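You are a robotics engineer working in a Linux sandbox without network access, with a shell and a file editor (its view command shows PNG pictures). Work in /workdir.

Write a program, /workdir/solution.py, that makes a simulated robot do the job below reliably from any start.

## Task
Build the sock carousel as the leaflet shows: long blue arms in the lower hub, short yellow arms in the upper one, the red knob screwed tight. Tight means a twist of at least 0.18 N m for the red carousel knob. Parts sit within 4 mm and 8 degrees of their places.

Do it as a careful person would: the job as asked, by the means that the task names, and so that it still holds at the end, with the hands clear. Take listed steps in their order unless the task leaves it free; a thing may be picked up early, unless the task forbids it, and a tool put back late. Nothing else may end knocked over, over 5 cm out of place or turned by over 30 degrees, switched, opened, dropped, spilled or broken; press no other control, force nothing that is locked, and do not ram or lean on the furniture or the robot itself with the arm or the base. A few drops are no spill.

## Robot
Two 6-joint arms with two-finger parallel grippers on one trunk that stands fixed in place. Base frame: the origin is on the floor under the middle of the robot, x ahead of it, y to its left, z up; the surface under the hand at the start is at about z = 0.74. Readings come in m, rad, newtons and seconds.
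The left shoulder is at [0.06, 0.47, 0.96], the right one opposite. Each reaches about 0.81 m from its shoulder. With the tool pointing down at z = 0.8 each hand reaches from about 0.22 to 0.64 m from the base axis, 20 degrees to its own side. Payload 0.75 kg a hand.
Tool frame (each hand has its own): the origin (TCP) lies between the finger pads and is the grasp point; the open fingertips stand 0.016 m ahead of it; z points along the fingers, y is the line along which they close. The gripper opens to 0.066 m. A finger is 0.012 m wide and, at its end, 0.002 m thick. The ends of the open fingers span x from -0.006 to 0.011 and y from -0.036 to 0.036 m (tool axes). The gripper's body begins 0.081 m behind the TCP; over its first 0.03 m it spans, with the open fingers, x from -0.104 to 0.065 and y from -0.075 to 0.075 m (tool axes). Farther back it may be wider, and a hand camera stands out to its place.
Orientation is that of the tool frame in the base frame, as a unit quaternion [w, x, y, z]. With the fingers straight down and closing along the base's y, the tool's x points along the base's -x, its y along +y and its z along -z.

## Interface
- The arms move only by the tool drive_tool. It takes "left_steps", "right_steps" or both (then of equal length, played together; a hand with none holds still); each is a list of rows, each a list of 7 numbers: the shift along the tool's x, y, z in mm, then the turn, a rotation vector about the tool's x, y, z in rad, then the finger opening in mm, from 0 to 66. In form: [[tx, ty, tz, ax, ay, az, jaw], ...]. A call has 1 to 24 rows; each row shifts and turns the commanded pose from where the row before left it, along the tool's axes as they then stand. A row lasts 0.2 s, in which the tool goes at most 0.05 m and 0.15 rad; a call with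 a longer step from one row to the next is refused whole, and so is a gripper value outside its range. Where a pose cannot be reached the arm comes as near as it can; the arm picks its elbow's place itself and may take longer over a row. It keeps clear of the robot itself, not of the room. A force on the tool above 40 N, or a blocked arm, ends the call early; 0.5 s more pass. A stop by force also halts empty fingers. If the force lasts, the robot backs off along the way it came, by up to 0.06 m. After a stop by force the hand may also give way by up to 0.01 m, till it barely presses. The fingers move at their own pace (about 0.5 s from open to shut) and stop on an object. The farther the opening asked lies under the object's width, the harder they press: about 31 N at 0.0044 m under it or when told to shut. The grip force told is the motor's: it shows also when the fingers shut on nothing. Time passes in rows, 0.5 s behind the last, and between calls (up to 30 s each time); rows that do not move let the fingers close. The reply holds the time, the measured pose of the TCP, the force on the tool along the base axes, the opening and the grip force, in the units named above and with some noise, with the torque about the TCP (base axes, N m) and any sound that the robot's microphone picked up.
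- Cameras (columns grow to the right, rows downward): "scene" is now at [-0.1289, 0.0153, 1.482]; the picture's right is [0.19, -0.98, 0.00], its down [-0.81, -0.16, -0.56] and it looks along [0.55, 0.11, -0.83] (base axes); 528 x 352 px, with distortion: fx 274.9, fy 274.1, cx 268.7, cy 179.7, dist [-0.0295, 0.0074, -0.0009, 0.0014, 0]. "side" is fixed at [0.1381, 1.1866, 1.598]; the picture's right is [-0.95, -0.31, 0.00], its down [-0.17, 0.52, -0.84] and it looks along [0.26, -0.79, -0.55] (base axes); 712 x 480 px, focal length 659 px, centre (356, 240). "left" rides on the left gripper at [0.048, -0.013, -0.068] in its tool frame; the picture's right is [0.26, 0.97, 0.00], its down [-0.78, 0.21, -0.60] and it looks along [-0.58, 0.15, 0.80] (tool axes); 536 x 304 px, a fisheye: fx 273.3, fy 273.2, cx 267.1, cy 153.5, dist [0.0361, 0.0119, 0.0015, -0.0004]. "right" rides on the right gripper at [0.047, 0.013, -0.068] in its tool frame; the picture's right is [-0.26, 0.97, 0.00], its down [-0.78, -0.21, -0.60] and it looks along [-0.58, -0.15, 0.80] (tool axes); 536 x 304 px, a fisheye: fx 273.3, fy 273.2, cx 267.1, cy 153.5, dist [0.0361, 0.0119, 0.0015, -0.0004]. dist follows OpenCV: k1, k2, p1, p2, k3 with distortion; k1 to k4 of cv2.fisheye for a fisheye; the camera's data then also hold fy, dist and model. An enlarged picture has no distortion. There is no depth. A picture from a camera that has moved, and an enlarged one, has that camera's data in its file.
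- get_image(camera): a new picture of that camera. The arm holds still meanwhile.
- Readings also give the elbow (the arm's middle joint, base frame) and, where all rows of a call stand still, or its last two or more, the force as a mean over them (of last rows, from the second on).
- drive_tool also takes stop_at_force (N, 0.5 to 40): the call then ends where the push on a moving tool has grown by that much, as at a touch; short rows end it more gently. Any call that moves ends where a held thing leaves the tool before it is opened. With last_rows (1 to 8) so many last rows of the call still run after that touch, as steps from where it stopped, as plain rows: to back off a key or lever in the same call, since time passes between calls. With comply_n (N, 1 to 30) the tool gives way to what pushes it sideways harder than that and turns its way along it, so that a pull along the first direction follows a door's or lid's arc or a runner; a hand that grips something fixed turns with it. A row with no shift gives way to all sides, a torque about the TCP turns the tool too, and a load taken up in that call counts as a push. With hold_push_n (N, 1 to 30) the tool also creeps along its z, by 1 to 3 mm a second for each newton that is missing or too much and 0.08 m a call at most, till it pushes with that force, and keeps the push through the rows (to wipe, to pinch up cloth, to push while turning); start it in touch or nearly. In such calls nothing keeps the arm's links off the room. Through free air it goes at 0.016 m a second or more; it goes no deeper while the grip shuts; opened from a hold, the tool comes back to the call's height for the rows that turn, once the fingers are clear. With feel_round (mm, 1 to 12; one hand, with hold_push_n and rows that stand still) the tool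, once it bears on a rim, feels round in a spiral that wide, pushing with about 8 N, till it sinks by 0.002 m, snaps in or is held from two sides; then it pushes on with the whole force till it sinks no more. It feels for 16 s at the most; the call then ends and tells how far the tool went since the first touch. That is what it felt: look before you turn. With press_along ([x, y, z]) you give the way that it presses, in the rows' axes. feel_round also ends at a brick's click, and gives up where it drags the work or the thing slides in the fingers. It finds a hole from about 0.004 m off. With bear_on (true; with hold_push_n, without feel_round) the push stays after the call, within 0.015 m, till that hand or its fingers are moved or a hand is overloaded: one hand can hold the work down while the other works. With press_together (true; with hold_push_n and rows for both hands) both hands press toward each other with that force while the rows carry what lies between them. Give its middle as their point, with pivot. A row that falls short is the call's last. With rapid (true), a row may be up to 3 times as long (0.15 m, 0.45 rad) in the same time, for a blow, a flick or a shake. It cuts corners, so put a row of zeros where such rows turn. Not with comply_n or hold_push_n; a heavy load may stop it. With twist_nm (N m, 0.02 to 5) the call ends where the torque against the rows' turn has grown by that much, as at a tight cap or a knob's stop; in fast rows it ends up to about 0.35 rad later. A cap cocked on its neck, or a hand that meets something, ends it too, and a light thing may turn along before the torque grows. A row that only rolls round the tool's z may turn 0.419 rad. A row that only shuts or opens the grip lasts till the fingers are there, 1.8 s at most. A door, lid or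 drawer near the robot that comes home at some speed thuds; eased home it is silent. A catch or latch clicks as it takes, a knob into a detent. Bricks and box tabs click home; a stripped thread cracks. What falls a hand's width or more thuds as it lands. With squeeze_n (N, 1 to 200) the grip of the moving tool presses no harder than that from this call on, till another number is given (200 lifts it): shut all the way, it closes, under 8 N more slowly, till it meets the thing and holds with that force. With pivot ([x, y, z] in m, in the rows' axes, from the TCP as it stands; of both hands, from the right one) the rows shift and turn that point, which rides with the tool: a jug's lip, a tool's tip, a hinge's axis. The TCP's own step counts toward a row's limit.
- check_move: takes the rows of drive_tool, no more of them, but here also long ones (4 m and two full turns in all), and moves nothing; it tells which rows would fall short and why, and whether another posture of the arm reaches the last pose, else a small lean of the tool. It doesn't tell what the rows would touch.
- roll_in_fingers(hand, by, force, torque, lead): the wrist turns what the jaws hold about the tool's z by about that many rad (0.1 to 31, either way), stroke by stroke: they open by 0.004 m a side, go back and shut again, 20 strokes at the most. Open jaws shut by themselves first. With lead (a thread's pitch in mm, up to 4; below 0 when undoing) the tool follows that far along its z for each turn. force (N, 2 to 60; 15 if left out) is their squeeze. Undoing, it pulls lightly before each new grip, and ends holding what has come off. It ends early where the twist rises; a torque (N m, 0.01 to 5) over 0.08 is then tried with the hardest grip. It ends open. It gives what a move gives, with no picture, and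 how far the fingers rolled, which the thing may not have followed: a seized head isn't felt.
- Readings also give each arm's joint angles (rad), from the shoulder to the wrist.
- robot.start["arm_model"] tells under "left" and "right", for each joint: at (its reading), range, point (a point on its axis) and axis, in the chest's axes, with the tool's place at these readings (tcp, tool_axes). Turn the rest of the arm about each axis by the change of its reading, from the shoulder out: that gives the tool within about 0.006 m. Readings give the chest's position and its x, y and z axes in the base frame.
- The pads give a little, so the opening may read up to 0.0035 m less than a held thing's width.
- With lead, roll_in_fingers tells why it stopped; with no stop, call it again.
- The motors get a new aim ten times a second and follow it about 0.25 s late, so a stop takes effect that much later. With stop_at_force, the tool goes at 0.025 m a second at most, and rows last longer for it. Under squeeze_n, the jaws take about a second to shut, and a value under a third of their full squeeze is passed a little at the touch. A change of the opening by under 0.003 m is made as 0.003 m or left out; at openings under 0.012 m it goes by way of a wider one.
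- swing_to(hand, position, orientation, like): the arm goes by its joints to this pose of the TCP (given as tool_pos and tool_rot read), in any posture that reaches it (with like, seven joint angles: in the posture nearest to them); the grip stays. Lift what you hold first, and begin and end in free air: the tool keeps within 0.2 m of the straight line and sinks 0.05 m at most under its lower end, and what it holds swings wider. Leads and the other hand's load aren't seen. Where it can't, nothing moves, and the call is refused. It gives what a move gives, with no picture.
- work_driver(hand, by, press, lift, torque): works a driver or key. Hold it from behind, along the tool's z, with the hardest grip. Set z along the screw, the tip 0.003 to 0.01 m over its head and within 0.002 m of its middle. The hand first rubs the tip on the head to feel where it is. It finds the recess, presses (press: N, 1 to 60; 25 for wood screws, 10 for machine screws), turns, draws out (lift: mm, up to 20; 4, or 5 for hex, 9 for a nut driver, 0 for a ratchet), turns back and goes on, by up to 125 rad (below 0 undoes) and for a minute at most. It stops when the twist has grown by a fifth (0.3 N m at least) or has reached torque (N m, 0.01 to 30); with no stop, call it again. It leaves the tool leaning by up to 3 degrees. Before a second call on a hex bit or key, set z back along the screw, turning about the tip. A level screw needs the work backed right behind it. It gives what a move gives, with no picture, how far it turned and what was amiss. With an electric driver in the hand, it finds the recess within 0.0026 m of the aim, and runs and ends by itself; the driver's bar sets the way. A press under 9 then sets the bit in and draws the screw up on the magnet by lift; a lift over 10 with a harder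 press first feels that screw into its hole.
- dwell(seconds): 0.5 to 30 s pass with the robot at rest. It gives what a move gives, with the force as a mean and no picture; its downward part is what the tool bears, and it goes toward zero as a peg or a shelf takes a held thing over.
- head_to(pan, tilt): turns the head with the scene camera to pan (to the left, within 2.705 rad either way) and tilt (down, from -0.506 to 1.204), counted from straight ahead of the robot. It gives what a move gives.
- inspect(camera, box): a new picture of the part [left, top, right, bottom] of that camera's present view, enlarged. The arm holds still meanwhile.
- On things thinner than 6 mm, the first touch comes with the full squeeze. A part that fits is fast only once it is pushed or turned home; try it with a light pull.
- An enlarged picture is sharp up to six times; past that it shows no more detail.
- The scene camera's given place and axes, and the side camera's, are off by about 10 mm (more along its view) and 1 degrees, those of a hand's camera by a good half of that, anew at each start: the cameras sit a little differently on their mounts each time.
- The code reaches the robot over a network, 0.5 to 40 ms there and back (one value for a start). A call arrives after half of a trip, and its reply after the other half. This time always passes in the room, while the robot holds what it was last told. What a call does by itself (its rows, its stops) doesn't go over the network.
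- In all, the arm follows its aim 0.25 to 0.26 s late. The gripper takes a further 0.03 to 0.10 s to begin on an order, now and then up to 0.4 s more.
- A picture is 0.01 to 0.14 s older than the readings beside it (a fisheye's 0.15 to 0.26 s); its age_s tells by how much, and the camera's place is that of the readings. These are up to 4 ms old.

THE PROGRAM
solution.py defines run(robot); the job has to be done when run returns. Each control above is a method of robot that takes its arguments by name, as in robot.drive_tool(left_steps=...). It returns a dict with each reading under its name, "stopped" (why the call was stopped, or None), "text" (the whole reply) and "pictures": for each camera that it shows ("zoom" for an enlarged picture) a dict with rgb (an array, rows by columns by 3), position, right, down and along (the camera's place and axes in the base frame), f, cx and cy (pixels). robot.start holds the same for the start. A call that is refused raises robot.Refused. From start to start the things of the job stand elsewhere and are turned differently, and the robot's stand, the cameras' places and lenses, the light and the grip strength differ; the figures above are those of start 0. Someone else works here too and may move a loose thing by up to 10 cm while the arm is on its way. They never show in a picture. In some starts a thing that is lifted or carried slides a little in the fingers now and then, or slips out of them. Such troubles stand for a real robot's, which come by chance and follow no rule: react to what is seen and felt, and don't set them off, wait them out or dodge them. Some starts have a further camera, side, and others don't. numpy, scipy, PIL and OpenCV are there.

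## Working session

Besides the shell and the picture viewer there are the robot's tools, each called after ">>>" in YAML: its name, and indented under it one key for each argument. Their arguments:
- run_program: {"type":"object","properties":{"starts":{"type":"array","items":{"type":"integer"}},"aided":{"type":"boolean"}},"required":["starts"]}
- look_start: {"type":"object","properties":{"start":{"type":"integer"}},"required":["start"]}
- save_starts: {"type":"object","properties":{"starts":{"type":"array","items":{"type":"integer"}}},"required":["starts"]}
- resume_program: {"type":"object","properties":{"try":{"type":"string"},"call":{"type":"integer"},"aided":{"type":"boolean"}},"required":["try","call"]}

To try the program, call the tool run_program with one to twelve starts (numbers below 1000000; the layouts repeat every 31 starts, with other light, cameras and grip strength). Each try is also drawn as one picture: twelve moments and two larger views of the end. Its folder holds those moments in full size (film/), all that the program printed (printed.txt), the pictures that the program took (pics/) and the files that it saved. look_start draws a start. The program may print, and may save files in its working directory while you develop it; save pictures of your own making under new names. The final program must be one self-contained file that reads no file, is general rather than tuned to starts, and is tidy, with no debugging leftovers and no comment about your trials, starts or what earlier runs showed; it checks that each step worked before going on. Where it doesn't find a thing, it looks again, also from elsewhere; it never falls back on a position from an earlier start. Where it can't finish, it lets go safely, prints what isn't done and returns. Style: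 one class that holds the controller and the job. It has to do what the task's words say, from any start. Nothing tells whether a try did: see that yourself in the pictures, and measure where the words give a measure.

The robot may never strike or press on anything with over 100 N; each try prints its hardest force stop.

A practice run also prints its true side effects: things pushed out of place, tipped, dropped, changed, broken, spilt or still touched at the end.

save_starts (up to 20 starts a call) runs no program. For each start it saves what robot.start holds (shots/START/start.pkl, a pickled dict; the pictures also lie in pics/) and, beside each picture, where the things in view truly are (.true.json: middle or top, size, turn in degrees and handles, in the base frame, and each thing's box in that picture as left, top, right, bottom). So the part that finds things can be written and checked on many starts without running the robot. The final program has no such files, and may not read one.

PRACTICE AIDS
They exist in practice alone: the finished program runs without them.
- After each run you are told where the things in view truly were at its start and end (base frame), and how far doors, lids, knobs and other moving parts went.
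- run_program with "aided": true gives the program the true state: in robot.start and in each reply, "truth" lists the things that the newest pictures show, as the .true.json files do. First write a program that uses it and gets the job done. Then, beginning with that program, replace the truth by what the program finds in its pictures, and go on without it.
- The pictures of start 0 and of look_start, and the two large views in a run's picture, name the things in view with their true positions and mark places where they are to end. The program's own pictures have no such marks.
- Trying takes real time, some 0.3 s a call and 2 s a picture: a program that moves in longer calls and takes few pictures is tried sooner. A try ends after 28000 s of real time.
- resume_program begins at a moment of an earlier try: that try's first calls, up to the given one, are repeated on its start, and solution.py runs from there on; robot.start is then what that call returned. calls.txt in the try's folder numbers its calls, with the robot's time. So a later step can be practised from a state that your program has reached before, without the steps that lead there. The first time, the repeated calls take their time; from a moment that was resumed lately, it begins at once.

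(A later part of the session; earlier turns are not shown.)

```bash
cd /workdir; sed -n '/CHECKPOINT survey/,$p' runs/015_start2/log.txt | cut -c1-190 | head -120
```

```text
CHECKPOINT survey call 105 t 137.1 real 289
choose foot [481. -37. 739.] ((60, 70), 60, 70, 'room 8.0 cost 7', array([-53.,  63.,  76., -14., -30.,  10.])) 0.0s
  glide True [477.88 -34.   824.87] miss [-0.71 -0.57 -3.54] [ 0.02  0.23 -0.07] q [-52.  59.  78. -15. -28.  11.] F [-5.7, 6.9, 5.6] w 30.0
  creep [-0.72 -0.56 -8.58] cmd [-1.6  -1.27 -8.84] -> [0.05 0.04 0.5 ] F [-4.6, 6.9, 5.4]
  creep [ 0.05  0.04 -8.5 ] cmd [-0.2  -0.25 -8.43] -> [ 0.22  0.37 -0.37] F [-3.9, 7.2, 5.0]
  creep [ 0.22  0.37 -8.37] cmd [ 2.38  2.17 -8.37] -> [ 0.95  1.03 -1.18] F [-4.9, 5.4, 5.5]
  creep [ 0.95  1.03 -2.18] cmd [ 0.95  1.03 -2.18] -> [ 0.07 -0.12  0.64] F [-4.8, 5.3, 6.1]
  jaw (0, 20) 9.7 17.5 [-0.33 -0.49 -0.76]
  glide True [396.05  73.05 804.41] miss [-0.3   1.61  3.31] [-0.23 -0.13  0.15] q [-52.  51. 110.  -8. -51.   3.] F [9.5, -12.8, -11.9] w 9.7
  jaw (30,) 29.7 0.1 [ 0.11 -0.09  0.4 ]
  glide True [395.22  72.98 846.45] miss [0.05 0.44 2.44] [-0.25 -0.37  0.17] q [-52.  43. 113.  -9. -46.   3.] F [3.8, -4.9, -8.6] w 29.7
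slide True
locate foot 0.81 [400.85  67.95 739.42] [ 1.83 -1.2  -0.58  0.26 -0.12  0.  ] t 161.2
CHECKPOINT foot call 122 t 161.2 real 329
 examine 26 post 0.87 [334.33 311.56 739.05] hd -0 tilt 0
choose post [334. 312. 739.] ((45, 62), 45, 62, 'room 8.0 cost 26', array([ -56.,   54.,   95.,   43.,   84., -157.])) 5.9s
  glide True [332.8  307.55 810.64] miss [-0.08 -0.09 -0.27] [-0.11 -0.11 -0.22] q [ -56.   50.   96.   42.   85. -155.] F [-4.5, 4.7, 3.1] w 43.7
  creep [-0.09 -0.07 -5.25] cmd [-0.34 -0.39 -5.3 ] -> [ 0.14 -0.3   0.17] F [-4.4, 4.5, 4.3]
  creep [ 0.14 -0.3  -8.83] cmd [ 0.64  0.08 -8.72] -> [-0.19  0.16 -0.75] F [-3.2, 4.7, 4.1]
  creep [-0.19  0.16 -8.75] cmd [-0.28  0.   -8.75] -> [ 0.31 -0.77  0.19] F [-5.1, 5.5, 4.8]
  jaw (0, 200) 23.0 27.9 [ 0.92 -1.39 -0.4 ]
  glide True [333.38 306.94 833.06] miss [ 1.05 -0.97  2.45] [ 0.36 -0.01 -0.58] q [ -56.   47.   97.   42.   87. -153.] F [4.4, -5.1, -6.6] w 23.0
 grip 28 0.89 [-1.   -0.25  0.75  0.83  0.42  0.56]
 observe 29 0.77 0.83 held [ 0.58 -0.22  0.08] [ 0.2 -0.2  0.1] work [-0.24  0.36 -0.42] [-0.  -0.1  0. ] t 194.1
  creep [-1.2  -0.55 -7.03] cmd [ -1.02  -4.33 -22.71] -> [-3.61  4.51  9.51] F [0.4, -1.6, 4.0]
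 observe 32 0.81 0.85 held [-0.07  0.24 -0.14] [-0.3  0.4  0.1] work [ 0.8   1.38 -0.3 ] [-0.1  0.   0. ] t 197.0
  creep [-2.69  5.92  1.35] cmd [-3.56  8.74 19.34] -> [-0.25  1.11  1.67] F [5.1, -10.4, -1.2]
 observe 35 0.83 0.85 held [-0.23  0.14  0.43] [-0.  -0.3 -0. ] work [ 0.66  0.79 -0.42] [-0.1 -0.   0. ] t 199.9
  creep [ 0.61  2.02 -4.17] cmd [ 2.82  1.36 -6.78] -> [-0.03 -0.48 -0.07] F [1.9, -9.4, 0.7]
 observe 38 0.77 0.83 held [0.14 0.18 0.03] [0.1 0.1 0.1] work [ 0.13  0.36 -0.14] [-0.  0.  0.] t 202.1
  creep [  0.02  -0.11 -10.24] cmd [ -1.51  -2.33 -25.55] -> [-0.34 -0.04 -2.67] F [0.1, -1.3, 4.7]
  creep [-0.17 -0.02 -7.  ] cmd [-0.17 -0.02 -7.  ] -> [1.31 0.97 0.27] F [-0.4, -2.0, 3.0]
  creep [ 0.65  0.48 -7.  ] cmd [ 2.47  2.03 -7.  ] -> [ 0.23  0.58 -0.9 ] F [-1.4, -1.7, 4.4]
  creep [ 0.12  0.29 -7.  ] cmd [ 0.12  0.29 -7.  ] -> [-0.03  0.72 -0.76] F [-0.1, -2.2, 4.1]
  creep [ -0.02   0.36 -19.4 ] cmd [ -0.01   0.36 -19.4 ] -> [-0.    1.02 -0.42] F [-3.5, -2.9, 5.8]
  creep [ -0.     0.51 -19.4 ] cmd [  0.     0.51 -19.4 ] -> [ 0.15  0.73 -3.69] F [-2.6, -4.5, 6.6]
  creep [  0.08   0.36 -19.4 ] cmd [  0.08   0.36 -19.4 ] -> [ 0.13  0.5  -3.3 ] F [-4.4, -3.6, 10.2]
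  creep [  0.06   0.25 -19.4 ] cmd [  0.06   0.25 -19.4 ] -> [0.36 0.14 3.1 ] F [-3.4, -3.8, 6.8]
  creep [  0.18   0.07 -19.4 ] cmd [  0.18   0.07 -19.4 ] -> [ 0.12  0.01 -0.07] F [-3.2, -4.4, 6.9]
  creep [  0.06   0.   -19.4 ] cmd [  0.06   0.   -19.4 ] -> [-0.04  0.05 -0.71] F [-3.0, -3.9, 6.8]
  creep [ -0.02   0.02 -19.4 ] cmd [ -1.84  -1.52 -19.4 ] -> [ 0.18 -0.39  2.12] F [-0.6, -2.8, 5.1]
  creep [  0.09  -0.19 -19.4 ] cmd [  1.06  -3.42 -17.14] -> [ 0.7  -0.97  1.85] F [-4.5, 3.6, 5.7]
  creep [  0.35  -0.48 -19.4 ] cmd [  2.17   1.06 -19.4 ] -> [-0.22 -0.5  -1.32] F [-5.9, 4.2, 5.2]
  creep [ -0.11  -0.25 -19.4 ] cmd [ -1.67  -1.41 -19.09] -> [ 0.02 -0.24  0.65] F [-5.2, 3.5, 6.5]
  jaw (34,) 34.0 0.0 [-0.16  0.15 -0.61]
  glide True [351.01  71.85 835.71] miss [-2.36 -0.42  0.35] [-0.03  0.    0.01] q [ -73.   47.   95.   86.   57. -137.] F [4.0, -7.7, -6.0] w 34.0
post True
CHECKPOINT post call 179 t 225.5 real 461
 examine 41 blue hub 0.95 [361.89 414.02 744.08] hd 66 tilt 10
choose blue hub [362. 414. 744.] ((17, 32), 17, 32, 'room 7.7 cost 22', array([-13.,  33., 146.,  -6., -41.,   2.])) 4.8s
  glide True [356.5  414.26 788.64] miss [ 0.5   0.46 -1.47] [-0.14  0.24  0.16] q [-13.  25. 148.  -7. -35.   3.] F [-1.3, -1.2, 6.1] w 65.9
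  creep [ 0.47  0.49 -6.5 ] cmd [ 0.46  1.   -6.66] -> [ 0.63 -0.64  0.84] F [-4.1, -0.1, 7.2]
  creep [ 0.63 -0.64 -8.16] cmd [ 0.39 -1.73 -8.17] -> [-0.04 -0.09  0.16] F [-3.7, 1.7, 6.9]
  creep [-0.04 -0.09 -7.84] cmd [-0.08 -0.44 -7.84] -> [ 0.56 -0.15 -0.19] F [-2.5, 1.6, 6.4]
  jaw (0, 200) 56.2 28.1 [ 0.67 -0.53 -0.36]
  glide True [356.61 413.87 811.48] miss [0.63 0.4  1.51] [-0.12 -0.19 -0.17] q [-14.  18. 148. -10. -28.   6.] F [4.5, -2.4, -9.8] w 56.2
 grip 43 0.82 [-0.3   0.16  0.3  -0.1   0.15  0.18]
 observe 44 0.75 0.80 held [ 0.32 -0.28 -0.05] [-0.1 -0.1  0.1] work [-1.28 -1.79  0.59] [ 0.1 -0.1  0. ] t 256.1
  creep [-1.19 -2.7  -5.34] cmd [ -0.41  -4.46 -14.93] -> [-2.48  3.24  3.86] F [1.8, -0.3, 4.4]
 observe 47 0.70 0.85 held [-0.31 -0.13 -0.44] [ 0.1  0.1 -0. ] work [ 0.14  0.2  -0.4 ] [ 0.1 -0.   0. ] t 258.6
  creep [-2.16  3.25 -4.1 ] cmd [-2.14  6.53  9.21] -> [0.21 0.24 0.91] F [5.4, -7.5, 0.8]
 observe 50 0.70 0.86 held [-0.18  0.36 -0.34] [ 0.1 -0.1  0. ] work [ 0.11  0.19 -0.08] [ 0.1 -0.   0. ] t 261.0
  creep [ 0.39 -0.19 -3.84] cmd [  1.78  -1.66 -10.76] -> [-0.15  0.28 -0.75] F [2.7, -4.2, 3.9]
 observe 53 0.70 0.91 held [ 0.11  0.1  -0.26] [-0.  0.  0.] work [ 0.08  0.03 -0.09] [ 0.1 -0.   0. ] t 263.3
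  creep [ -0.12  -0.09 -10.58] cmd [  0.5    0.01 -17.18] -> [-0.67 -0.4  -1.39] F [0.4, -0.1, 4.3]
  creep [-0.34 -0.2  -7.  ] cmd [-2.44 -1.99 -6.99] -> [ 0.08 -0.04 -0.09] F [0.8, -1.4, 4.7]
  creep [ 0.04 -0.02 -7.  ] cmd [ 1.93  1.61 -7.03] -> [0.04 0.56 0.19] F [1.5, -0.4, 4.1]
  creep [ 0.02  0.28 -7.  ] cmd [ 0.18  0.4  -6.98] -> [-0.68  0.68 -4.61] F [0.3, -0.8, 14.0]
TEXT 223 drive_tool heard: thud
  jaw (66,) 65.9 0.1 [-0.1   0.32 -0.13]
  glide True [ 380.34   87.89 1023.02] miss [ 2.71  0.23 -2.16] [-0.23  0.04 -0.14] q [-52.  18.  83.   5.  46.  -9.] F [4.7, -6.1, -0.5] w 65.9
hub False
CHECKPOINT hub call 224 t 271.7 real 569
choose blue arm [615. 236. 773.] ('top', 63, 15, 'room 8.0 cost 29', array([-36.,  63.,  53.,  24.,  58.,  91.])) 0.5s
 examine 56 blue arm 0.88 [523.81 161.65 760.65] hd 41 tilt 7
choose blue arm [524. 162. 761.] ('top', 63, 0, 'room 3.0 cost 49', array([-30.,  71.,  34.,   7.,  76., -73.])) 0.4s
  glide True [571.92 201.93 805.77] miss [1.6  0.55 0.06] [ 0.32 -0.36 -0.12] q [-30.  70.  33.   7.  79. -72.] F [-3.5, 0.9, 2.7] w 28.1
  creep [ 1.69  0.55 -4.94] cmd [ 3.98  0.16 -0.64] -> [-0.49  0.55 -1.1 ] F [-18.2, 9.8, 0.0]
  creep [ -0.49   0.55 -10.1 ] cmd [ -2.32   1.68 -14.4 ] -> [-1.36 -0.32 -0.81] F [3.4, -1.5, 2.9]
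  creep [-1.36 -0.32 -1.81] cmd [-2.32 -3.01 -0.53] -> [ 0.16 -1.16  1.17] F [4.8, -1.0, 1.3]
  creep [ 0.16 -1.16 -5.83] cmd [ 1.78 -2.1  -3.69] -> [0.23 0.71 0.21] F [-16.0, 9.7, 0.9]
  jaw (0, 200) 7.0 28.1 [ 0.03 -0.12 -0.09]
  glide True [571.81 201.09 828.46] miss [ 1.46 -0.57  2.68] [ 0.01 -0.19 -0.04] q [-30.  68.  31.   7.  82. -72.] F [-1.9, 0.3, -5.6] w 7.0
 grip 58 1.00 [ 0.11  0.65 -0.06  2.98  0.71  0.12]
 observe 59 0.59 0.96 held [ 0.39 -0.97  1.7 ] [ 0.3  0.2 -0.2] work [ 3.7   2.46 -0.79] [ 0.4 -0.5 -0.6] t 298.5
  glide True [387.1  151.01 917.26] miss [ 1.66  1.54 -0.04] [ 0.26 -0.22  0.09] q [ -46.   34.   75.    4.   70. -149.] F [-2.3, 2.0, 1.0] w 7.0
  creep [ 1.7   1.69 -4.3 ] cmd [ 2.    1.44 -4.55] -> [-0.56 -0.35 -0.97] F [1.3, -1.8, 3.1]
 observe 62 0.61 0.97 held [ 0.55  0.49 -0.34] [ 0.5 -0.1  0.2] work [ 0.7   0.56 -0.1 ] [-0.  -0.2 -0.1] t 302.0
  glide True [387.61 151.58 908.88] miss [-0.16  0.36 -1.16] [-0.   -0.07  0.11] q [ -46.   34.   76.    5.   68. -149.] F [2.3, -0.7, 1.5] w 7.0
  creep [-0.29  0.38 -5.25] cmd [ 1.07  2.57 -8.83] -> [ 0.59 -0.18 -0.13] F [1.8, -3.8, 2.4]
 observe 65 0.65 0.75 held [-0.16  0.74  0.13] [ 0.2  0.1 -0. ] work [-0.06  1.21  0.04] [-0.1 -0.1 -0. ] t 305.4
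  creep [ 0.69  0.34 -5.23] cmd [ 0.37  0.7  -8.02] -> [ 0.22  0.22 -0.55] F [1.3, -1.6, 3.7]
 observe 68 0.65 0.74 held [-0.16  0.59 -0.37] [-0.1 -0.  -0.1] work [-0.02  0.03 -0.04] [-0.   0.1 -0. ] t 307.8
  creep [  0.19  -0.16 -10.23] cmd [  0.33  -0.14 -10.21] -> [-3.48  0.06 -6.53] F [0.0, 0.6, 8.9]
 observe 71 0.71 0.74 held [0.12 0.33 0.25] [-0.9  1.8 -0.1] work [-0.46 -0.3   0.06] [-2.5  3.8 -4.7] t 310.1
TEXT 271 drive_tool heard: thud
  jaw (18,) 17.8 0.1 [ 0.01 -0.09 -0.1 ]
TEXT 272 drive_tool heard: thud
  glide True [386.22 151.79 943.44] miss [0.92 0.3  0.89] [ 0.24 -0.13 -0.1 ] q [ -46.   31.   75.    4.   71. -149.] F [0.0, 0.9, -5.4] w 17.8
arm False
  rel [array([-2.45,  0.04, 25.16, -4.4 , -0.67,  4.33])]
CHECKPOINT arm0 call 272 t 314.0 real 663
choose blue arm [626. 359. 771.] ('top', 22, 30, 'room 8.0 cost 27', array([-15.,  49.,  82.,  26.,  22., -36.])) 0.6s
 examine 74 blue arm 0.93 [507.62 359.45 773.2 ] hd -1 tilt 0
choose blue arm [508. 359. 773.] ('top', 46, 15, 'room 6.0 cost 29', array([-11.,  66.,  45.,  -3.,  84., -10.])) 0.3s
  glide True [556.86 359.06 804.11] miss [-0.95  0.23  0.01] [-0.17  0.07  0.11] q [-11.  64.  44.  -3.  86. -10.] F [3.2, -0.1, 3.6] w 27.8
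  creep [-0.96  0.26 -4.99] cmd [-0.66  1.96 -4.99] -> [ 0.58 -0.19  0.11] F [4.1, -0.7, 3.1]
  creep [ 0.58 -0.19 -8.89] cmd [ 3.58 -3.29 -4.4 ] -> [ 0.04 -0.1  -1.97] F [-16.0, 3.5, 1.4]
  creep [ 0.04 -0.1  -2.97] cmd [ 0.59 -0.62 -3.14] -> [-0.54  1.   -0.09] F [-14.9, 3.9, 1.8]
  creep [-0.54  1.   -7.09] cmd [-3.48  4.65 -7.84] -> [ 1.58 -1.    1.19] F [6.2, -2.2, 2.2]
  creep [ 1.58 -1.    0.19] cmd [ 2.81 -4.29  1.08] -> [ 0.67 -0.4  -0.59] F [-15.5, 4.2, 2.1]
  jaw (0, 200) 7.0 28.4 [ 0.62 -0.8   0.09]
  glide True [556.86 358.66 826.77] miss [ 0.83 -0.08  2.97] [ 0.06 -0.48 -0.08] q [-11.  63.  42.  -3.  90. -10.] F [-1.7, 0.1, -5.1] w 7.0
 grip 76 0.90 [ 0.15  0.55  0.18  2.14 -0.23  0.1 ]
REFUSED swing_to it found no way there; nothing moved
Traceback (most recent call last):
  File "solution.py", line 14, in run
    log('arm',b.fit_arm(h,arm,hub)); log('  rel',[gap(slot_pose(hub.pose,k),a.pose)*[1,1,1,57,57,57] for k,a in hub.arms.items() if a is arm]); b.checkpoint('arm%d'%k)
              ~~~~~~~~~^^^^^^^^^^^
  File "/workdir/core.py", line 1579, in fit_arm
```

```bash
cd /workdir; ls; wc -l src/*.py; cat build.sh; cat src/10_geometry.py src/20_shapes.py
```

```text
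__pycache__
armfits.pkl
build.sh
cal0.pkl
cal2.pkl
cal5.pkl
core.py
dev.py
exp.py
hubfits.pkl
lib0.py
mont.py
pics
runs
sc.py
shots
solution.py
src
start0
t1.py
t10.py
t11.py
t12.py
t2.py
t3.py
t4.py
t5.py
t6.py
t7.py
t8.py
t9.py
tru.py
v
vis0.py
  187 src/10_geometry.py
   63 src/20_shapes.py
  110 src/25_models.py
  205 src/30_vision.py
   20 src/32_mosaic.py
   92 src/35_search.py
  271 src/40_motion.py
   86 src/50_looking.py
   62 src/55_calibrating.py
  134 src/60_finding.py
   73 src/70_handling.py
  157 src/75_placing.py
  119 src/80_arms.py
 1579 total
#!/bin/sh
cd /workdir; cat src/*.py > core.py; python3 -c "import core"
"""Builds the sock carousel.  Lengths are in mm, poses are 4 x 4 matrices in the base frame."""
import itertools
from types import SimpleNamespace

import cv2
import numpy as np
from numpy.linalg import inv, norm
from scipy.sparse.csgraph import dijkstra
from scipy.spatial import ConvexHull
from scipy.spatial.transform import Rotation

UP = np.array([0.0, 0.0, 1.0])
# A colour is a wedge: rows of weights for log(R/G), log(G/B) and the light thrown back by wood, and an offset.
COLOURS = {"blue": [(-1, -1, 0.7, -0.15), (0, -2, 1, 0.05)], "yellow": [(-2, 1, 0, -0.1), (0, 1.5, 0, -0.4)],
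           "teal": [(-1, 0, 0.3, -0.15), (0, 2, 0, 0.4)], "red": [(1, -1, 0, -0.15), (1.5, 0, 0, -0.45)],
           "wood": [(1, 1, 0, -0.25)]}
EDGE_KINDS = ("rim", "dark", "edge")


class Record(SimpleNamespace):
    __eq__, __ne__, __hash__ = object.__eq__, object.__ne__, object.__hash__


# ---------------------------------------------------------------------------- poses

def frame(place=(0, 0, 0), turn=(0, 0, 0)):
    """A pose from a place and a rotation vector or matrix."""
    pose = np.eye(4)
    pose[:3, 3] = place
    pose[:3, :3] = turn if np.ndim(turn) == 2 else cv2.Rodrigues(np.array(turn, float))[0]
    return pose


def at(x=0.0, y=0.0, z=0.0):
    pose = np.eye(4)
    pose[:3, 3] = x, y, z
    return pose


def about(axis, degrees):
    pose, c, s = np.eye(4), np.cos(np.radians(degrees)), np.sin(np.radians(degrees))
    i, j = (axis + 1) % 3, (axis + 2) % 3
    pose[i, i], pose[i, j], pose[j, i], pose[j, j] = c, -s, s, c
    return pose


def rx(degrees):
    return about(0, degrees)


def ry(degrees):
    return about(1, degrees)


def rz(degrees):
    return about(2, degrees)


def carry(pose, points):
    return np.asarray(points, float) @ pose[:3, :3].T + pose[:3, 3]


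def unit(vector):
    return np.asarray(vector) / (norm(vector) + 1e-12)


def rotvec(pose):
    return Rotation.from_matrix(pose[:3, :3]).as_rotvec()


def gap(a, b):
    """Shift and rotation vector from pose a to pose b, in a's axes."""
    step = inv(a) @ b
    return np.r_[step[:3, 3], rotvec(step)]


def nudge(pose, step):
    return pose @ frame(step[:3], step[3:])


def adjoint(relative):
    """Turns a small step of one frame into that of a frame which is fixed to it."""
    back = relative[:3, :3].T
    return np.block([[back, back @ np.cross(relative[:3, 3], np.eye(3))], [np.zeros((3, 3)), back]])


def between(a, b, share):
    return nudge(a, gap(a, b) * share)


def heading(vector):
    return np.degrees(np.arctan2(vector[1], vector[0]))


def wrap(degrees, period=360):
    return (degrees + period / 2) % period - period / 2


def angle(a, b):
    return np.degrees(np.arccos(np.clip(unit(a) @ unit(b), -1, 1)))


def swing_onto(a, b):
    """The least rotation that takes direction a to direction b."""
    return frame(turn=unit(np.cross(a, b)) * np.radians(angle(a, b)))


def placed(pose, place):
    return frame(place, pose[:3, :3])


# ---------------------------------------------------------------------------- kinematics

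def links(hand, q):
    """Frames at the shoulder, the elbow, the wrist and the TCP for six joint angles in degrees."""
    shoulder = at(*hand.shoulder) @ rz(q[0]) @ ry(q[1])
    elbow = shoulder @ at(z=hand.upper) @ ry(q[2])
    wrist = elbow @ at(z=hand.fore) @ rz(q[3]) @ ry(q[4])
    return shoulder, elbow, wrist, wrist @ at(z=hand.tool) @ rz(q[5])


def forward(hand, q):
    return links(hand, q)[3]


def jacobian(hand, q):
    """Motion of the tool, as gap() gives it, for a degree of each joint."""
    shoulder, elbow, wrist, tool = links(hand, q)
    axes = np.array([UP, shoulder[:3, 1], elbow[:3, 1], elbow[:3, 2], wrist[:3, 1], wrist[:3, 2]])
    pivots = np.array([shoulder, shoulder, elbow, wrist, wrist, wrist])[:, :3, 3]
    shifts = np.cross(axes, tool[:3, 3] - pivots)
    return np.radians(np.c_[shifts @ tool[:3, :3], axes @ tool[:3, :3]].T)


def joint_step(hand, q, step, damping=0.02):
    """The small joint motion that best makes a step of the tool; stays small near a singularity."""
    scale = np.array([1, 1, 1, 60, 60, 60])
    motion = jacobian(hand, q) * scale[:, None]
    return np.linalg.solve(motion.T @ motion + damping ** 2 * np.eye(6), motion.T @ (step * scale))


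def postures(hand, pose):
    """The elbow-up joint angles that give a tool pose, whatever the joints' ranges."""
    wrist = pose[:3, 3] - hand.tool * pose[:3, 2] - hand.shoulder
    bend = (wrist @ wrist - hand.upper ** 2 - hand.fore ** 2) / (2 * hand.upper * hand.fore)
    if abs(bend) >= 1:
        return []
    bend = np.arccos(bend)
    lean = np.arctan2(norm(wrist[:2]), wrist[2]) - np.arctan2(
        hand.fore * np.sin(bend), hand.upper + hand.fore * np.cos(bend))
    base = [heading(wrist), np.degrees(lean), np.degrees(bend)]
    rest = (rz(base[0]) @ ry(base[1] + base[2]))[:3, :3].T @ pose[:3, :3]
    found = []
    for roll in heading(rest[:, 2]), wrap(heading(rest[:, 2]) + 180):
        level = rz(-roll)[:3, :3] @ rest
        found.append(np.r_[base, roll, heading(level[[2, 0], 2]), heading(level[1, [1, 0]])])
    return found


def inverse(hand, pose, spare=4):
    """The posture within the joints' ranges that has the forearm least rolled, or None."""
    good = [q for q in postures(hand, pose)
            if (q > hand.low + spare).all() and (q < hand.high - spare).all() and abs(q[3]) < 115]
    return min(good, key=lambda q: abs(q[3]), default=None)


def hand_from(model, chest):
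    """The arm's dimensions, and how its readings map to the joint angles used here."""
    moving = [0, 1, 3, 4, 5, 6]
    points = (np.array(model["point"]) + chest) * 1000
    tool = frame((np.array(model["tcp"]) + chest) * 1000,
                 Rotation.from_matrix(np.transpose(model["tool_axes"])).as_matrix())
    hand = Record(shoulder=points[1], upper=norm(points[3] - points[1]), moving=moving,
                 fore=norm(points[5] - points[3]), tool=norm(tool[:3, 3] - points[5]))
    q = min(postures(hand, tool), key=lambda q: abs(q[3]))
    axes = tool[:3, :3] @ jacobian(hand, q)[3:]
    hand.sign = np.sign((axes.T * np.array(model["axis"])[moving]).sum(1))
    hand.zero = q - hand.sign * np.degrees(model["at"])[moving]
    ends = hand.zero[:, None] + hand.sign[:, None] * np.degrees(model["range"])[moving]
    hand.low, hand.high = ends.min(1), ends.max(1)
    hand.low[2] = 16
    return hand


def tool_reading(reply, name):
    return frame(np.array(reply[name + "_tool_pos"]) * 1000,
                 Rotation.from_quat(np.roll(reply[name + "_tool_rot"], -1)).as_matrix())


# ---------------------------------------------------------------------------- shapes

def ring(radius, z, sides=40):
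    turns = np.arange(sides) * 2 * np.pi / sides
    return np.c_[radius * np.cos(turns), radius * np.sin(turns), np.full(sides, z)]


def lathe(*profile):
    return np.vstack([ring(radius, z) for radius, z in profile])


def block(xs, ys, zs):
    return np.array(list(itertools.product(xs, ys, zs)), float)


def solid(corners):
    """A convex body: its corners, its faces as half-spaces and a ball round it."""
    hull = ConvexHull(corners)
    faces = hull.equations[np.unique(hull.equations.round(3), axis=0, return_index=True)[1]]
    middle = (corners.min(0) + corners.max(0)) / 2
    return Record(corners=corners, faces=faces, middle=middle, radius=norm(corners - middle, axis=1).max(),
                  low=corners.min(0), high=corners.max(0), triangles=corners[hull.simplices])


def skin(solids, pitch=4.0):
    """Points about a pitch apart on the surfaces of convex bodies."""
    points = []
    for triangle in np.vstack([piece.triangles for piece in solids]):
        n = int(norm(triangle - np.roll(triangle, 1, 0), axis=1).max() / pitch * 1.5) + 1
        i, j = np.nonzero(np.add.outer(np.arange(n + 1), np.arange(n + 1)) <= n)
        points.append(np.c_[i, j, n - i - j] @ triangle / n)
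    points = np.vstack(points)
    points = points[np.argsort(-norm(points - points.mean(0), axis=1))]
    return points[np.unique((points / pitch).round(), axis=0, return_index=True)[1]]


def shape(kind, colour, pieces, marks=(), extras=(), **more):
    """A thing's model: the convex pieces whose outline shows, marks on its top, and further pieces."""
    solids = [solid(corners) for corners in (*pieces, *extras)]
    corners = np.vstack([piece.corners for piece in solids])
    middle = (corners.min(0) + corners.max(0)) / 2
    return Record(kind=kind, colour=colour, shown=len(pieces), solids=solids, marks=list(marks), corners=corners,
                  points=skin(solids), key=skin(solids[:len(pieces)], 12), middle=middle, radius=norm(corners - middle, axis=1).max(),
                  height=corners[:, 2].max(), **more)


def pierced(piece, eye, points, reach):
    """Which rays from the eye through the points meet a convex body within a share of their length."""
    start = piece.faces[:, :3] @ eye + piece.faces[:, 3]
    rate = (points - eye) @ piece.faces[:, :3].T
    cross = -start / np.where(np.abs(rate) < 1e-9, 1e-9, rate)
    enter, leave = np.where(rate < 0, cross, 0).max(1), np.where(rate >= 0, cross, np.inf).min(1)
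    return enter < np.minimum(leave, reach)


def distance(piece, points, limit):
    """About how far the nearest point lies outside a convex body, up to a limit."""
    near = points[((points > piece.low - limit) & (points < piece.high + limit)).all(1)]
    if not len(near):
        return limit
    return min(limit, (near @ piece.faces[:, :3].T + piece.faces[:, 3]).max(1).min())
```

```bash
cd /workdir; cat src/25_models.py src/30_vision.py
```

```text
def hub_shape(colour):
    slot = np.array([(12.65, -4.27, 24), (24.4, -4.27, 24), (24.4, 4.27, 24), (12.65, 4.27, 24)])
    marks = [(carry(rz(72 * i), slot), "dark") for i in range(5)] + [(ring(5.57, 24), "dark")]
    return shape("hub", colour, [lathe((28, 0), (29, 1), (29, 23), (28, 24))], marks)


def arm_shape(colour, end, pegs):
    """The origin is the middle of the tenon's root, x runs out along the bar."""
    bar = np.vstack([block((-5.25, end), (-3.2, 3.2), (0.5, 9)), block((-4.75, end - 0.5), (-3.7, 3.7), (0.5, 9)),
                     block((-4.75, end - 0.5), (-3.2, 3.2), (0, 9.5))])
    tenon = np.vstack([block((-5.45, 5.45), (-3.8, 3.8), (0, -17.6)), block((-3.8, 3.8), (-2.2, 2.2), (-20.3,))])
    return shape("arm", colour, [bar, tenon], extras=[block((x - 4.5, x + 4.5), (-3.3, 3.3), (-23, 0)) for x in pegs], end=end)


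def board_shape(dowels):
    """A board with its rack of two notched rails, and its dowels."""
    rails = [block((x - 3, x + 3), (-100, 100), (8, 35)) for x in (21, 63)]
    notches = [block((x - 3, x + 3), (y + side - 2, y + side + 2), (35, 42))
               for x in (21, 63) for y in range(-80, 81, 40) for side in (-7, 7)]
    dowels = [lathe((6, 8), (6, 24)) + (x, y, 0) for x, y in dowels]
    return shape("board", "wood", [block((-130, 130), (-125, 125), (0, 8))], extras=rails + notches + dowels,
                 half=np.array([130, 125]))


SHAPES = {
    "foot": shape("foot", None, [lathe((75, 0), (75, 11), (14, 20)), lathe((4.95, 20), (4.95, 224.4)),
                                 lathe((3.9, 224.4), (3.9, 235.6)), lathe((3.1, 235.6), (3.1, 238))]),
    "post": shape("post", None, [lathe((12, 0), (12, 75))], [(ring(12, 75), "edge"), (ring(6.5, 75), "dark")]),
    "blue hub": hub_shape("blue"),
    "blue arm": arm_shape("blue", 121.7, (46, 80, 114)),
    "spool": shape("spool", None, [lathe((27, 10.7), (27, 13.5)), lathe((11.5, 13.5), (11.5, 56))],
                   [(ring(11.5, 56), "edge"), (ring(5.6, 56), "dark")], [lathe((11.5, 0), (11.5, 10.7))]),
    "yellow hub": hub_shape("yellow"),
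    "yellow arm": arm_shape("yellow", 87.8, (46, 80)),
    "cover": shape("cover", "teal", [lathe((28, 10.7), (28, 18.8), (22.3, 23), (11, 26)), lathe((11.5, 0), (11.5, 10.7))],
                   [(ring(5.6, 26), "dark")]),
    "knob": shape("knob", "red", [lathe((9.4, 0), (9.4, 14)), lathe((14.5, 14), (14.5, 25.8), (9.7, 28))]),
    "left board": board_shape([(-75, -16)]),
    "right board": board_shape([(-75, 89), (-75, -89)]),
}
HOLDS = {"foot": (10, (60, 90)), "post": (24, (60, 45)), "hub": (58, (14, 17)), "spool": (23, (42, 34)),
         "cover": (56, (15,)), "knob": (29, (20,))}
PARTS = {"left": ["blue hub", "knob", "post"] + ["blue arm"] * 5,
         "right": ["yellow hub", "cover", "spool"] + ["yellow arm"] * 5}

FINGER = np.vstack([block((-4, 9), (0.5, 3), (16,)), block((-32, 32), (0.5, 26), (-60, -81))])
FINGERS = [solid(FINGER), solid(FINGER * (1, -1, 1))]
HAND_BODY = [solid(block((-35, 35), (-75, 75), (-81, -125))), solid(block((-35, 35), (-35, 35), (-125, -200))),
             solid(block((-104, -30), (-24, 24), (-81, -140))), solid(block((25, 65), (-28, 28), (-54, -90)))]
HAND_POINTS, FINGER_POINTS = skin(HAND_BODY, 10), skin(FINGERS[:1], 6)
FOREARM_POINTS = np.vstack([ring(45, z, 12) for z in range(0, 331, 15)])
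FOREARM = solid(np.vstack([ring(35, 0, 8), ring(35, 330, 8)]))
LEAFLET_ROOM = block((410,), range(-290, 291, 10), range(0, 301, 10))
BODY_ROOM, WRIST_RADIUS = 4, 50
TABLE, STAND_FRONT, STAND_TOP, BOARD_TOP = 740.0, 215, 835.0, 8
SLOT_RADIUS, FOOT_TOP, ROD_TOP, RAIL_TOP, TENON = 18.5, 20, 238, 35, 20.3


def finger_poses(tool, jaw):
    return tool @ at(y=jaw / 2), tool @ at(y=-jaw / 2)


def friction_band(hand, q):
    """How far a command has to lie from each joint's angle to move it down, and to move it up."""
    _, elbow, wrist, tool = frames = links(hand, q)
    upper, fore, tip = np.diff([pose[:3, 3] for pose in frames], axis=0) @ rz(q[0])[:3, 0] / 1000
    twist, bend = np.cross(UP, tool[:3, 2]) @ np.c_[elbow[:3, 2], wrist[:3, 1]]
    down = [-0.13, -0.25 - 4.5 * upper - 4.7 * fore - 2.3 * tip, -0.14 - 2 * fore - 0.4 * tip, -0.16, -0.18, -0.1]
    up = [0.13, 0.16 - 1.9 * upper - fore - tip, 0.29 - 0.9 * fore - 0.6 * tip, 0.15, 0.29, 0.1]
    return np.array([down, up]) - (0, 0, 0, 0.5 * twist, 0.15 * bend, 0)


def strain(q):
    """How awkward a posture is for fine work."""
    return abs(q[3]) / 8 + max(abs(q[4]) - 60, 0) / 3 + max(25 - abs(q[4]), 0) + max(45 - q[2], 0) / 2


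def slot_pose(hub_pose, k):
    return hub_pose @ rz(72 * k) @ at(SLOT_RADIUS, 0, 24)


def grasps(model):
    """Ways to hold a thing: the tool's pose in the thing's frame, its lean, and the thing's width there."""
    found = []
    if model.kind != "arm":
        width, heights = HOLDS[model.kind]
        leans = (0,) if model.kind == "knob" else (0, 15, 25, 32, 40, 50, 62, 70, 80, 90, -15, -30, -65)
        for height, lean, bearing in itertools.product(heights, leans, range(0, 360, 15)):
            tool = at(z=height) @ rz(bearing) @ ry(180 - lean) @ at(-2, 0, -9 if model.kind == "knob" else -6)
            found.append(Record(tool=tool, lean=lean, width=width, style=(height, lean), place=height))
        return found
    for x, lean, turn, depth in itertools.product((14, 22, 30, 38, 46, 54, 63, 72, 85, 100), range(-60, 61, 15), (0, 180), (11, 5)):
        if x < model.end - 8:
            tool = at(x, 0, 4.7) @ ry(180 + lean) @ rz(turn) @ at(-2, 0, -depth)
            found.append(Record(tool=tool, lean=lean, width=7.5, style="top", place=x))
    for x, lean, turn, side, shift in itertools.product((22, 29, 63, 97), (0, -15, 15, -30, 30), (0, 180), (90, -90), (0, -4, 4)):
        if x < model.end - 8:
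            tool = at(x, 0, 4.7 + shift) @ rx(side) @ ry(180 + lean) @ rz(turn) @ at(-2, 0, -13.5 - abs(lean) / 12)
            found.append(Record(tool=tool, lean=lean, width=9.5, style="side", place=x))
    return found


def gripped(relative, grasp, model):
    """A thing's pose in the tool's frame once the jaws have centred it and squared it up."""
    across = grasp.tool[:3, 1] if model.kind == "arm" else unit(relative[1, :3] * (1, 1, 0))
    middle = np.array([grasp.place, 0, 4.7]) if model.kind == "arm" else grasp.place * UP
    square = swing_onto(relative[:3, :3] @ across, np.array([0, 1, 0])) @ placed(relative, 0)
    return at(*carry(relative, middle) * (1, 0, 1)) @ square @ at(*-middle)


# ---------------------------------------------------------------------------- pictures

def shot_from(picture, pose):
    rgb = picture["rgb"].astype(np.float32)
    logs = np.log(cv2.GaussianBlur(rgb, (0, 0), 0.8) + 6)
    return Record(rgb=rgb, logs=logs, f=picture["f"], centre=np.array([picture["cx"], picture["cy"]]) - 0.5,
                  size=np.array(rgb.shape[1::-1]), pose=pose, layers={}, screens=[], doubt=(0.6, 0.15))


def camera_pose(picture):
    axes = np.transpose([picture["right"], picture["down"], picture["along"]])
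    return frame(np.array(picture["position"]) * 1000, Rotation.from_matrix(axes).as_matrix())


def layer(shot, name, blur=0):
    """How far each pixel has a colour (0 to 1), its "light" or "white" share, or its log colour (None)."""
    if (name, blur) not in shot.layers:
        if blur:
            image = cv2.GaussianBlur(layer(shot, name), (0, 0), blur)
        elif name is None:
            image = shot.logs
        elif name == "light":
            image = shot.logs.mean(2)
        elif name == "white":
            image = shot.logs.min(2)
        else:
            warmth = cv2.blur(np.clip(shot.logs[..., 0] - shot.logs[..., 2], 0, 0.7), (int(0.15 * shot.f),) * 2)
            sides = [shot.logs @ np.float32((a, b - a, -b)) + c * warmth + offset for a, b, c, offset in COLOURS[name]]
            image = np.clip(np.min(sides, 0) / 0.5, 0, 1)
        shot.layers[name, blur] = image
    return shot.layers[name, blur]


def pixels(shot, points):
    local = carry(inv(shot.pose), points)
    return local[..., :2] / np.maximum(local[..., 2:], 1) * shot.f + shot.centre


def inside(shot, spots, margin=4):
    return ((spots > margin) & (spots < shot.size - 1 - margin)).all(-1)


def sample(image, spots):
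    spots = spots.astype(np.float32)
    return cv2.remap(image, spots[..., 0], spots[..., 1], cv2.INTER_LINEAR, borderMode=cv2.BORDER_REPLICATE)


def covered(eye, points, screens, colour=None):
    """Which points are hidden by screens, or stand before a screen of their own colour."""
    hidden = np.zeros(len(points), bool)
    rays = (points - eye) / norm(points - eye, axis=1)[:, None]
    for pose, piece, tint in screens:
        near = norm(np.cross(rays, carry(pose, piece.middle) - eye), axis=1) < piece.radius
        near &= ~hidden
        if near.any():
            back = inv(pose)
            hidden[near] = pierced(piece, carry(back, eye), carry(back, points[near]),
                                   np.inf if colour and tint == colour else 0.998)
    return hidden


def screens_of(things):
    return [(thing.pose, piece, thing.shape.colour if k < thing.shape.shown else None)
            for thing in things for k, piece in enumerate(thing.shape.solids)]


def outline(thing, shot, others=(), pitch=6):
    """Points in a thing's frame on its visible edges, their outward normals in the picture, and their kinds."""
    model, eye = thing.shape, shot.pose[:3, 3]
    lines = [(piece.corners, "rim") for piece in model.solids[:model.shown]]
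    lines += [mark for mark in model.marks if carry(inv(thing.pose), eye)[2] > mark[0][0, 2] + 5]
    found = []
    for k, (corners, kind) in enumerate(lines):
        spots = np.clip(pixels(shot, carry(thing.pose, corners)), -5000, 5000)
        first = cv2.convexHull(spots.astype(np.float32), returnPoints=False)[:, 0]
        second = np.roll(first, -1)
        sides = spots[second] - spots[first]
        lengths = norm(sides, axis=1) + 1e-9
        along = np.arange(pitch / 2, lengths.sum(), pitch)
        side = np.searchsorted(np.cumsum(lengths), along)
        share = 1 - (np.cumsum(lengths)[side] - along) / lengths[side]
        points = corners[first[side]] + share[:, None] * (corners[second[side]] - corners[first[side]])
        normals = (sides[:, ::-1] * (1, -1) / lengths[:, None])[side]
        found.append(np.c_[points, normals, np.full(len(side), EDGE_KINDS.index(kind)), np.full(len(side), k)])
    found = np.vstack(found)
    found = found[inside(shot, pixels(shot, carry(thing.pose, found[:, :3])))]
    world = carry(thing.pose, found[:, :3])
    depth = (world - eye) @ shot.pose[:3, 2]
    beside = world + found[:, 3:5] @ shot.pose[:3, :2].T * (2.5 * depth / shot.f)[:, None]
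    beside += (eye - world) * (0.7 / depth)[:, None]
    screens, rim = screens_of([thing, *others]) + shot.screens, found[:, 5] == 0
    hidden = np.zeros(len(found), bool)
    hidden[rim] = covered(eye, beside[rim], screens, model.colour)
    hidden[~rim] = covered(eye, beside[~rim], screens)
    found = found[~hidden]
    return Record(points=found[:, :3], normals=found[:, 3:5], kinds=found[:, 5], line=found[:, 6])


def contrast(shot, colour, kinds, step, blur=0):
    """How well the step from outside to inside fits each edge point's kind, from -1 to 1."""
    any_step = np.minimum(norm(step(layer(shot, None, blur)), axis=-1) / 0.5, 1)
    rim = step(layer(shot, colour, blur)) if colour else any_step
    dark = np.clip(-step(layer(shot, "light", blur)) / 0.6, -1, 1)
    kinds = kinds[:, None]
    return np.where(kinds == 0, rim, np.where(kinds == 1, dark, any_step))


def find_edges(thing, shot, edge, reach):
    """The picture's edges within a reach of pixels across an outline, and their weights."""
    spots = pixels(shot, carry(thing.pose, edge.points))
    shifts = np.arange(-reach - 3, reach + 3.1, 0.5)
    probes = spots[:, None] + shifts[:, None] * edge.normals[:, None]

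    def step(image):
        row = sample(image, probes)
        return (row[:, :-8] + row[:, 1:-7] + row[:, 2:-6] - row[:, 6:-2] - row[:, 7:-1] - row[:, 8:]) / 3

    fitting = np.maximum(contrast(shot, thing.shape.colour, edge.kinds, step) - 0.03, 0)
    strength = np.sqrt(fitting * norm(step(shot.rgb), axis=-1) / 150)
    shifts, each = shifts[4:-4], np.arange(len(spots))
    best = np.argmax((strength * np.exp(-0.5 * (shifts / reach) ** 2))[:, 1:-1], 1) + 1
    before, peak, after = strength[each, best - 1], strength[each, best], strength[each, best + 1]
    shift = shifts[best] + np.clip(0.25 * (before - after) / np.minimum(before - 2 * peak + after, -1e-6), -0.5, 0.5)
    return spots + shift[:, None] * edge.normals, np.clip((peak - 0.03) / 0.15, 0, 1)


def edge_terms(thing, shot, edge, hits):
    """How far the outline lies from the found edges, and how it moves with the thing and with the camera."""
    relative = inv(shot.pose) @ thing.pose
    local = carry(relative, edge.points)
    miss = ((hits - local[:, :2] / local[:, 2:] * shot.f - shot.centre) * edge.normals).sum(1)
    slope = np.c_[edge.normals, -(edge.normals * local[:, :2]).sum(1) / local[:, 2]] * shot.f / local[:, 2:]
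    own = slope @ relative[:3, :3]
    return miss, np.c_[own, np.cross(edge.points, own)], -np.c_[slope, np.cross(local, slope)]


def spread(millimetres, degrees):
    return np.r_[np.broadcast_to(millimetres, 3), np.radians(np.broadcast_to(degrees, 3))]


def fit(things, doubts, shots, reaches=(12, 8, 5, 3, 2, 2)):
    """Moves the things, and the cameras within their doubts, till the outlines lie on the pictures' edges.

    Sets each thing's match (the share of its outline that was found) and gives the covariance of their poses.
    """
    bodies = [*things, *shots]
    priors = [body.pose for body in bodies]
    stiffness = np.concatenate([*doubts, *(spread(*shot.doubt) for shot in shots)]) ** -2.0
    for reach in reaches:
        pairs = []
        for (i, thing), (j, shot) in itertools.product(enumerate(things), enumerate(shots, len(things))):
            edge = outline(thing, shot, [other for other in things if other is not thing], 5 + reach / 2)
            if len(edge.points):
                pairs.append((i, j, edge, *find_edges(thing, shot, edge, reach)))
        for _ in range(3):
            normal, tally = np.diag(stiffness), np.zeros((len(things), 2))
            pull = stiffness * np.concatenate([gap(body.pose, prior) for body, prior in zip(bodies, priors)])
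            for i, j, edge, hits, weights in pairs:
                miss, *slopes = edge_terms(bodies[i], bodies[j], edge, hits)
                tally[i] += (weights * (np.abs(miss) < 1.3)).sum(), len(miss)
                weights = weights / (1 + (miss / (0.4 * reach)) ** 2) ** 2 / (0.5 * reach) ** 2
                slopes, index = np.hstack(slopes), np.r_[6 * i:6 * i + 6, 6 * j:6 * j + 6]
                normal[np.ix_(index, index)] += slopes.T @ (slopes * weights[:, None])
                pull[index] += slopes.T @ (weights * miss)
            for body, step in zip(bodies, np.linalg.solve(normal, pull).reshape(-1, 6)):
                body.pose = nudge(body.pose, step)
    for thing, (found, total) in zip(things, tally):
        thing.match, thing.score = found / max(total, 20), 2 * found - total
    return inv(normal)[:6 * len(things), :6 * len(things)]


def slide(thing, shots, shifts, grain, others=()):
    """For each shift of a thing, how well its outline then fits the pictures, seen at a grain in mm."""
    total, count = np.zeros(len(shifts)), np.zeros(len(shifts))
    for shot in shots:
        size = np.clip(grain * shot.f / norm(carry(thing.pose, thing.shape.middle) - shot.pose[:3, 3]), 1, 16)
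        edge = outline(thing, shot, others, max(5, 2 * size))
        if not len(edge.points):
            continue
        spots = pixels(shot, carry(thing.pose, edge.points)[:, None] + shifts)
        across = edge.normals[:, None] * max(size, 1.5)

        def step(image):
            return sample(image, spots - across) - sample(image, spots + across)

        seen = inside(shot, spots, 1)
        total += (contrast(shot, thing.shape.colour, edge.kinds, step, round(size / 2)) * seen).sum(0)
        count += (0.5 + 0.5 * seen).sum(0)
    return total / np.maximum(count, 10)


def grid(span, pitch):
    steps = np.arange(-(span // pitch), span // pitch + 1) * pitch
    return block(steps, steps, (0,))


def boxes_over(spots, size, most, aspect):
    """Boxes within a picture of a size, at most about so many pixels high, that together hold the spots."""
    low, high = np.clip(spots.min(0), 0, size), np.clip(spots.max(0), 0, size)
    counts = np.maximum(np.ceil((high - low) / (aspect, 1) / most), 1).astype(int)
    half = np.clip((((high - low) / counts + 10) / (aspect, 1)).max(), 60, size[1]) / 2 * np.array([aspect, 1])
    middles = [np.clip(low + (high - low) * (np.array(k) + 0.5) / counts, half, size - half) for k in np.ndindex(*counts)]
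    return [[int(value) for value in (*(middle - half), *(middle + half))] for middle in middles]
```

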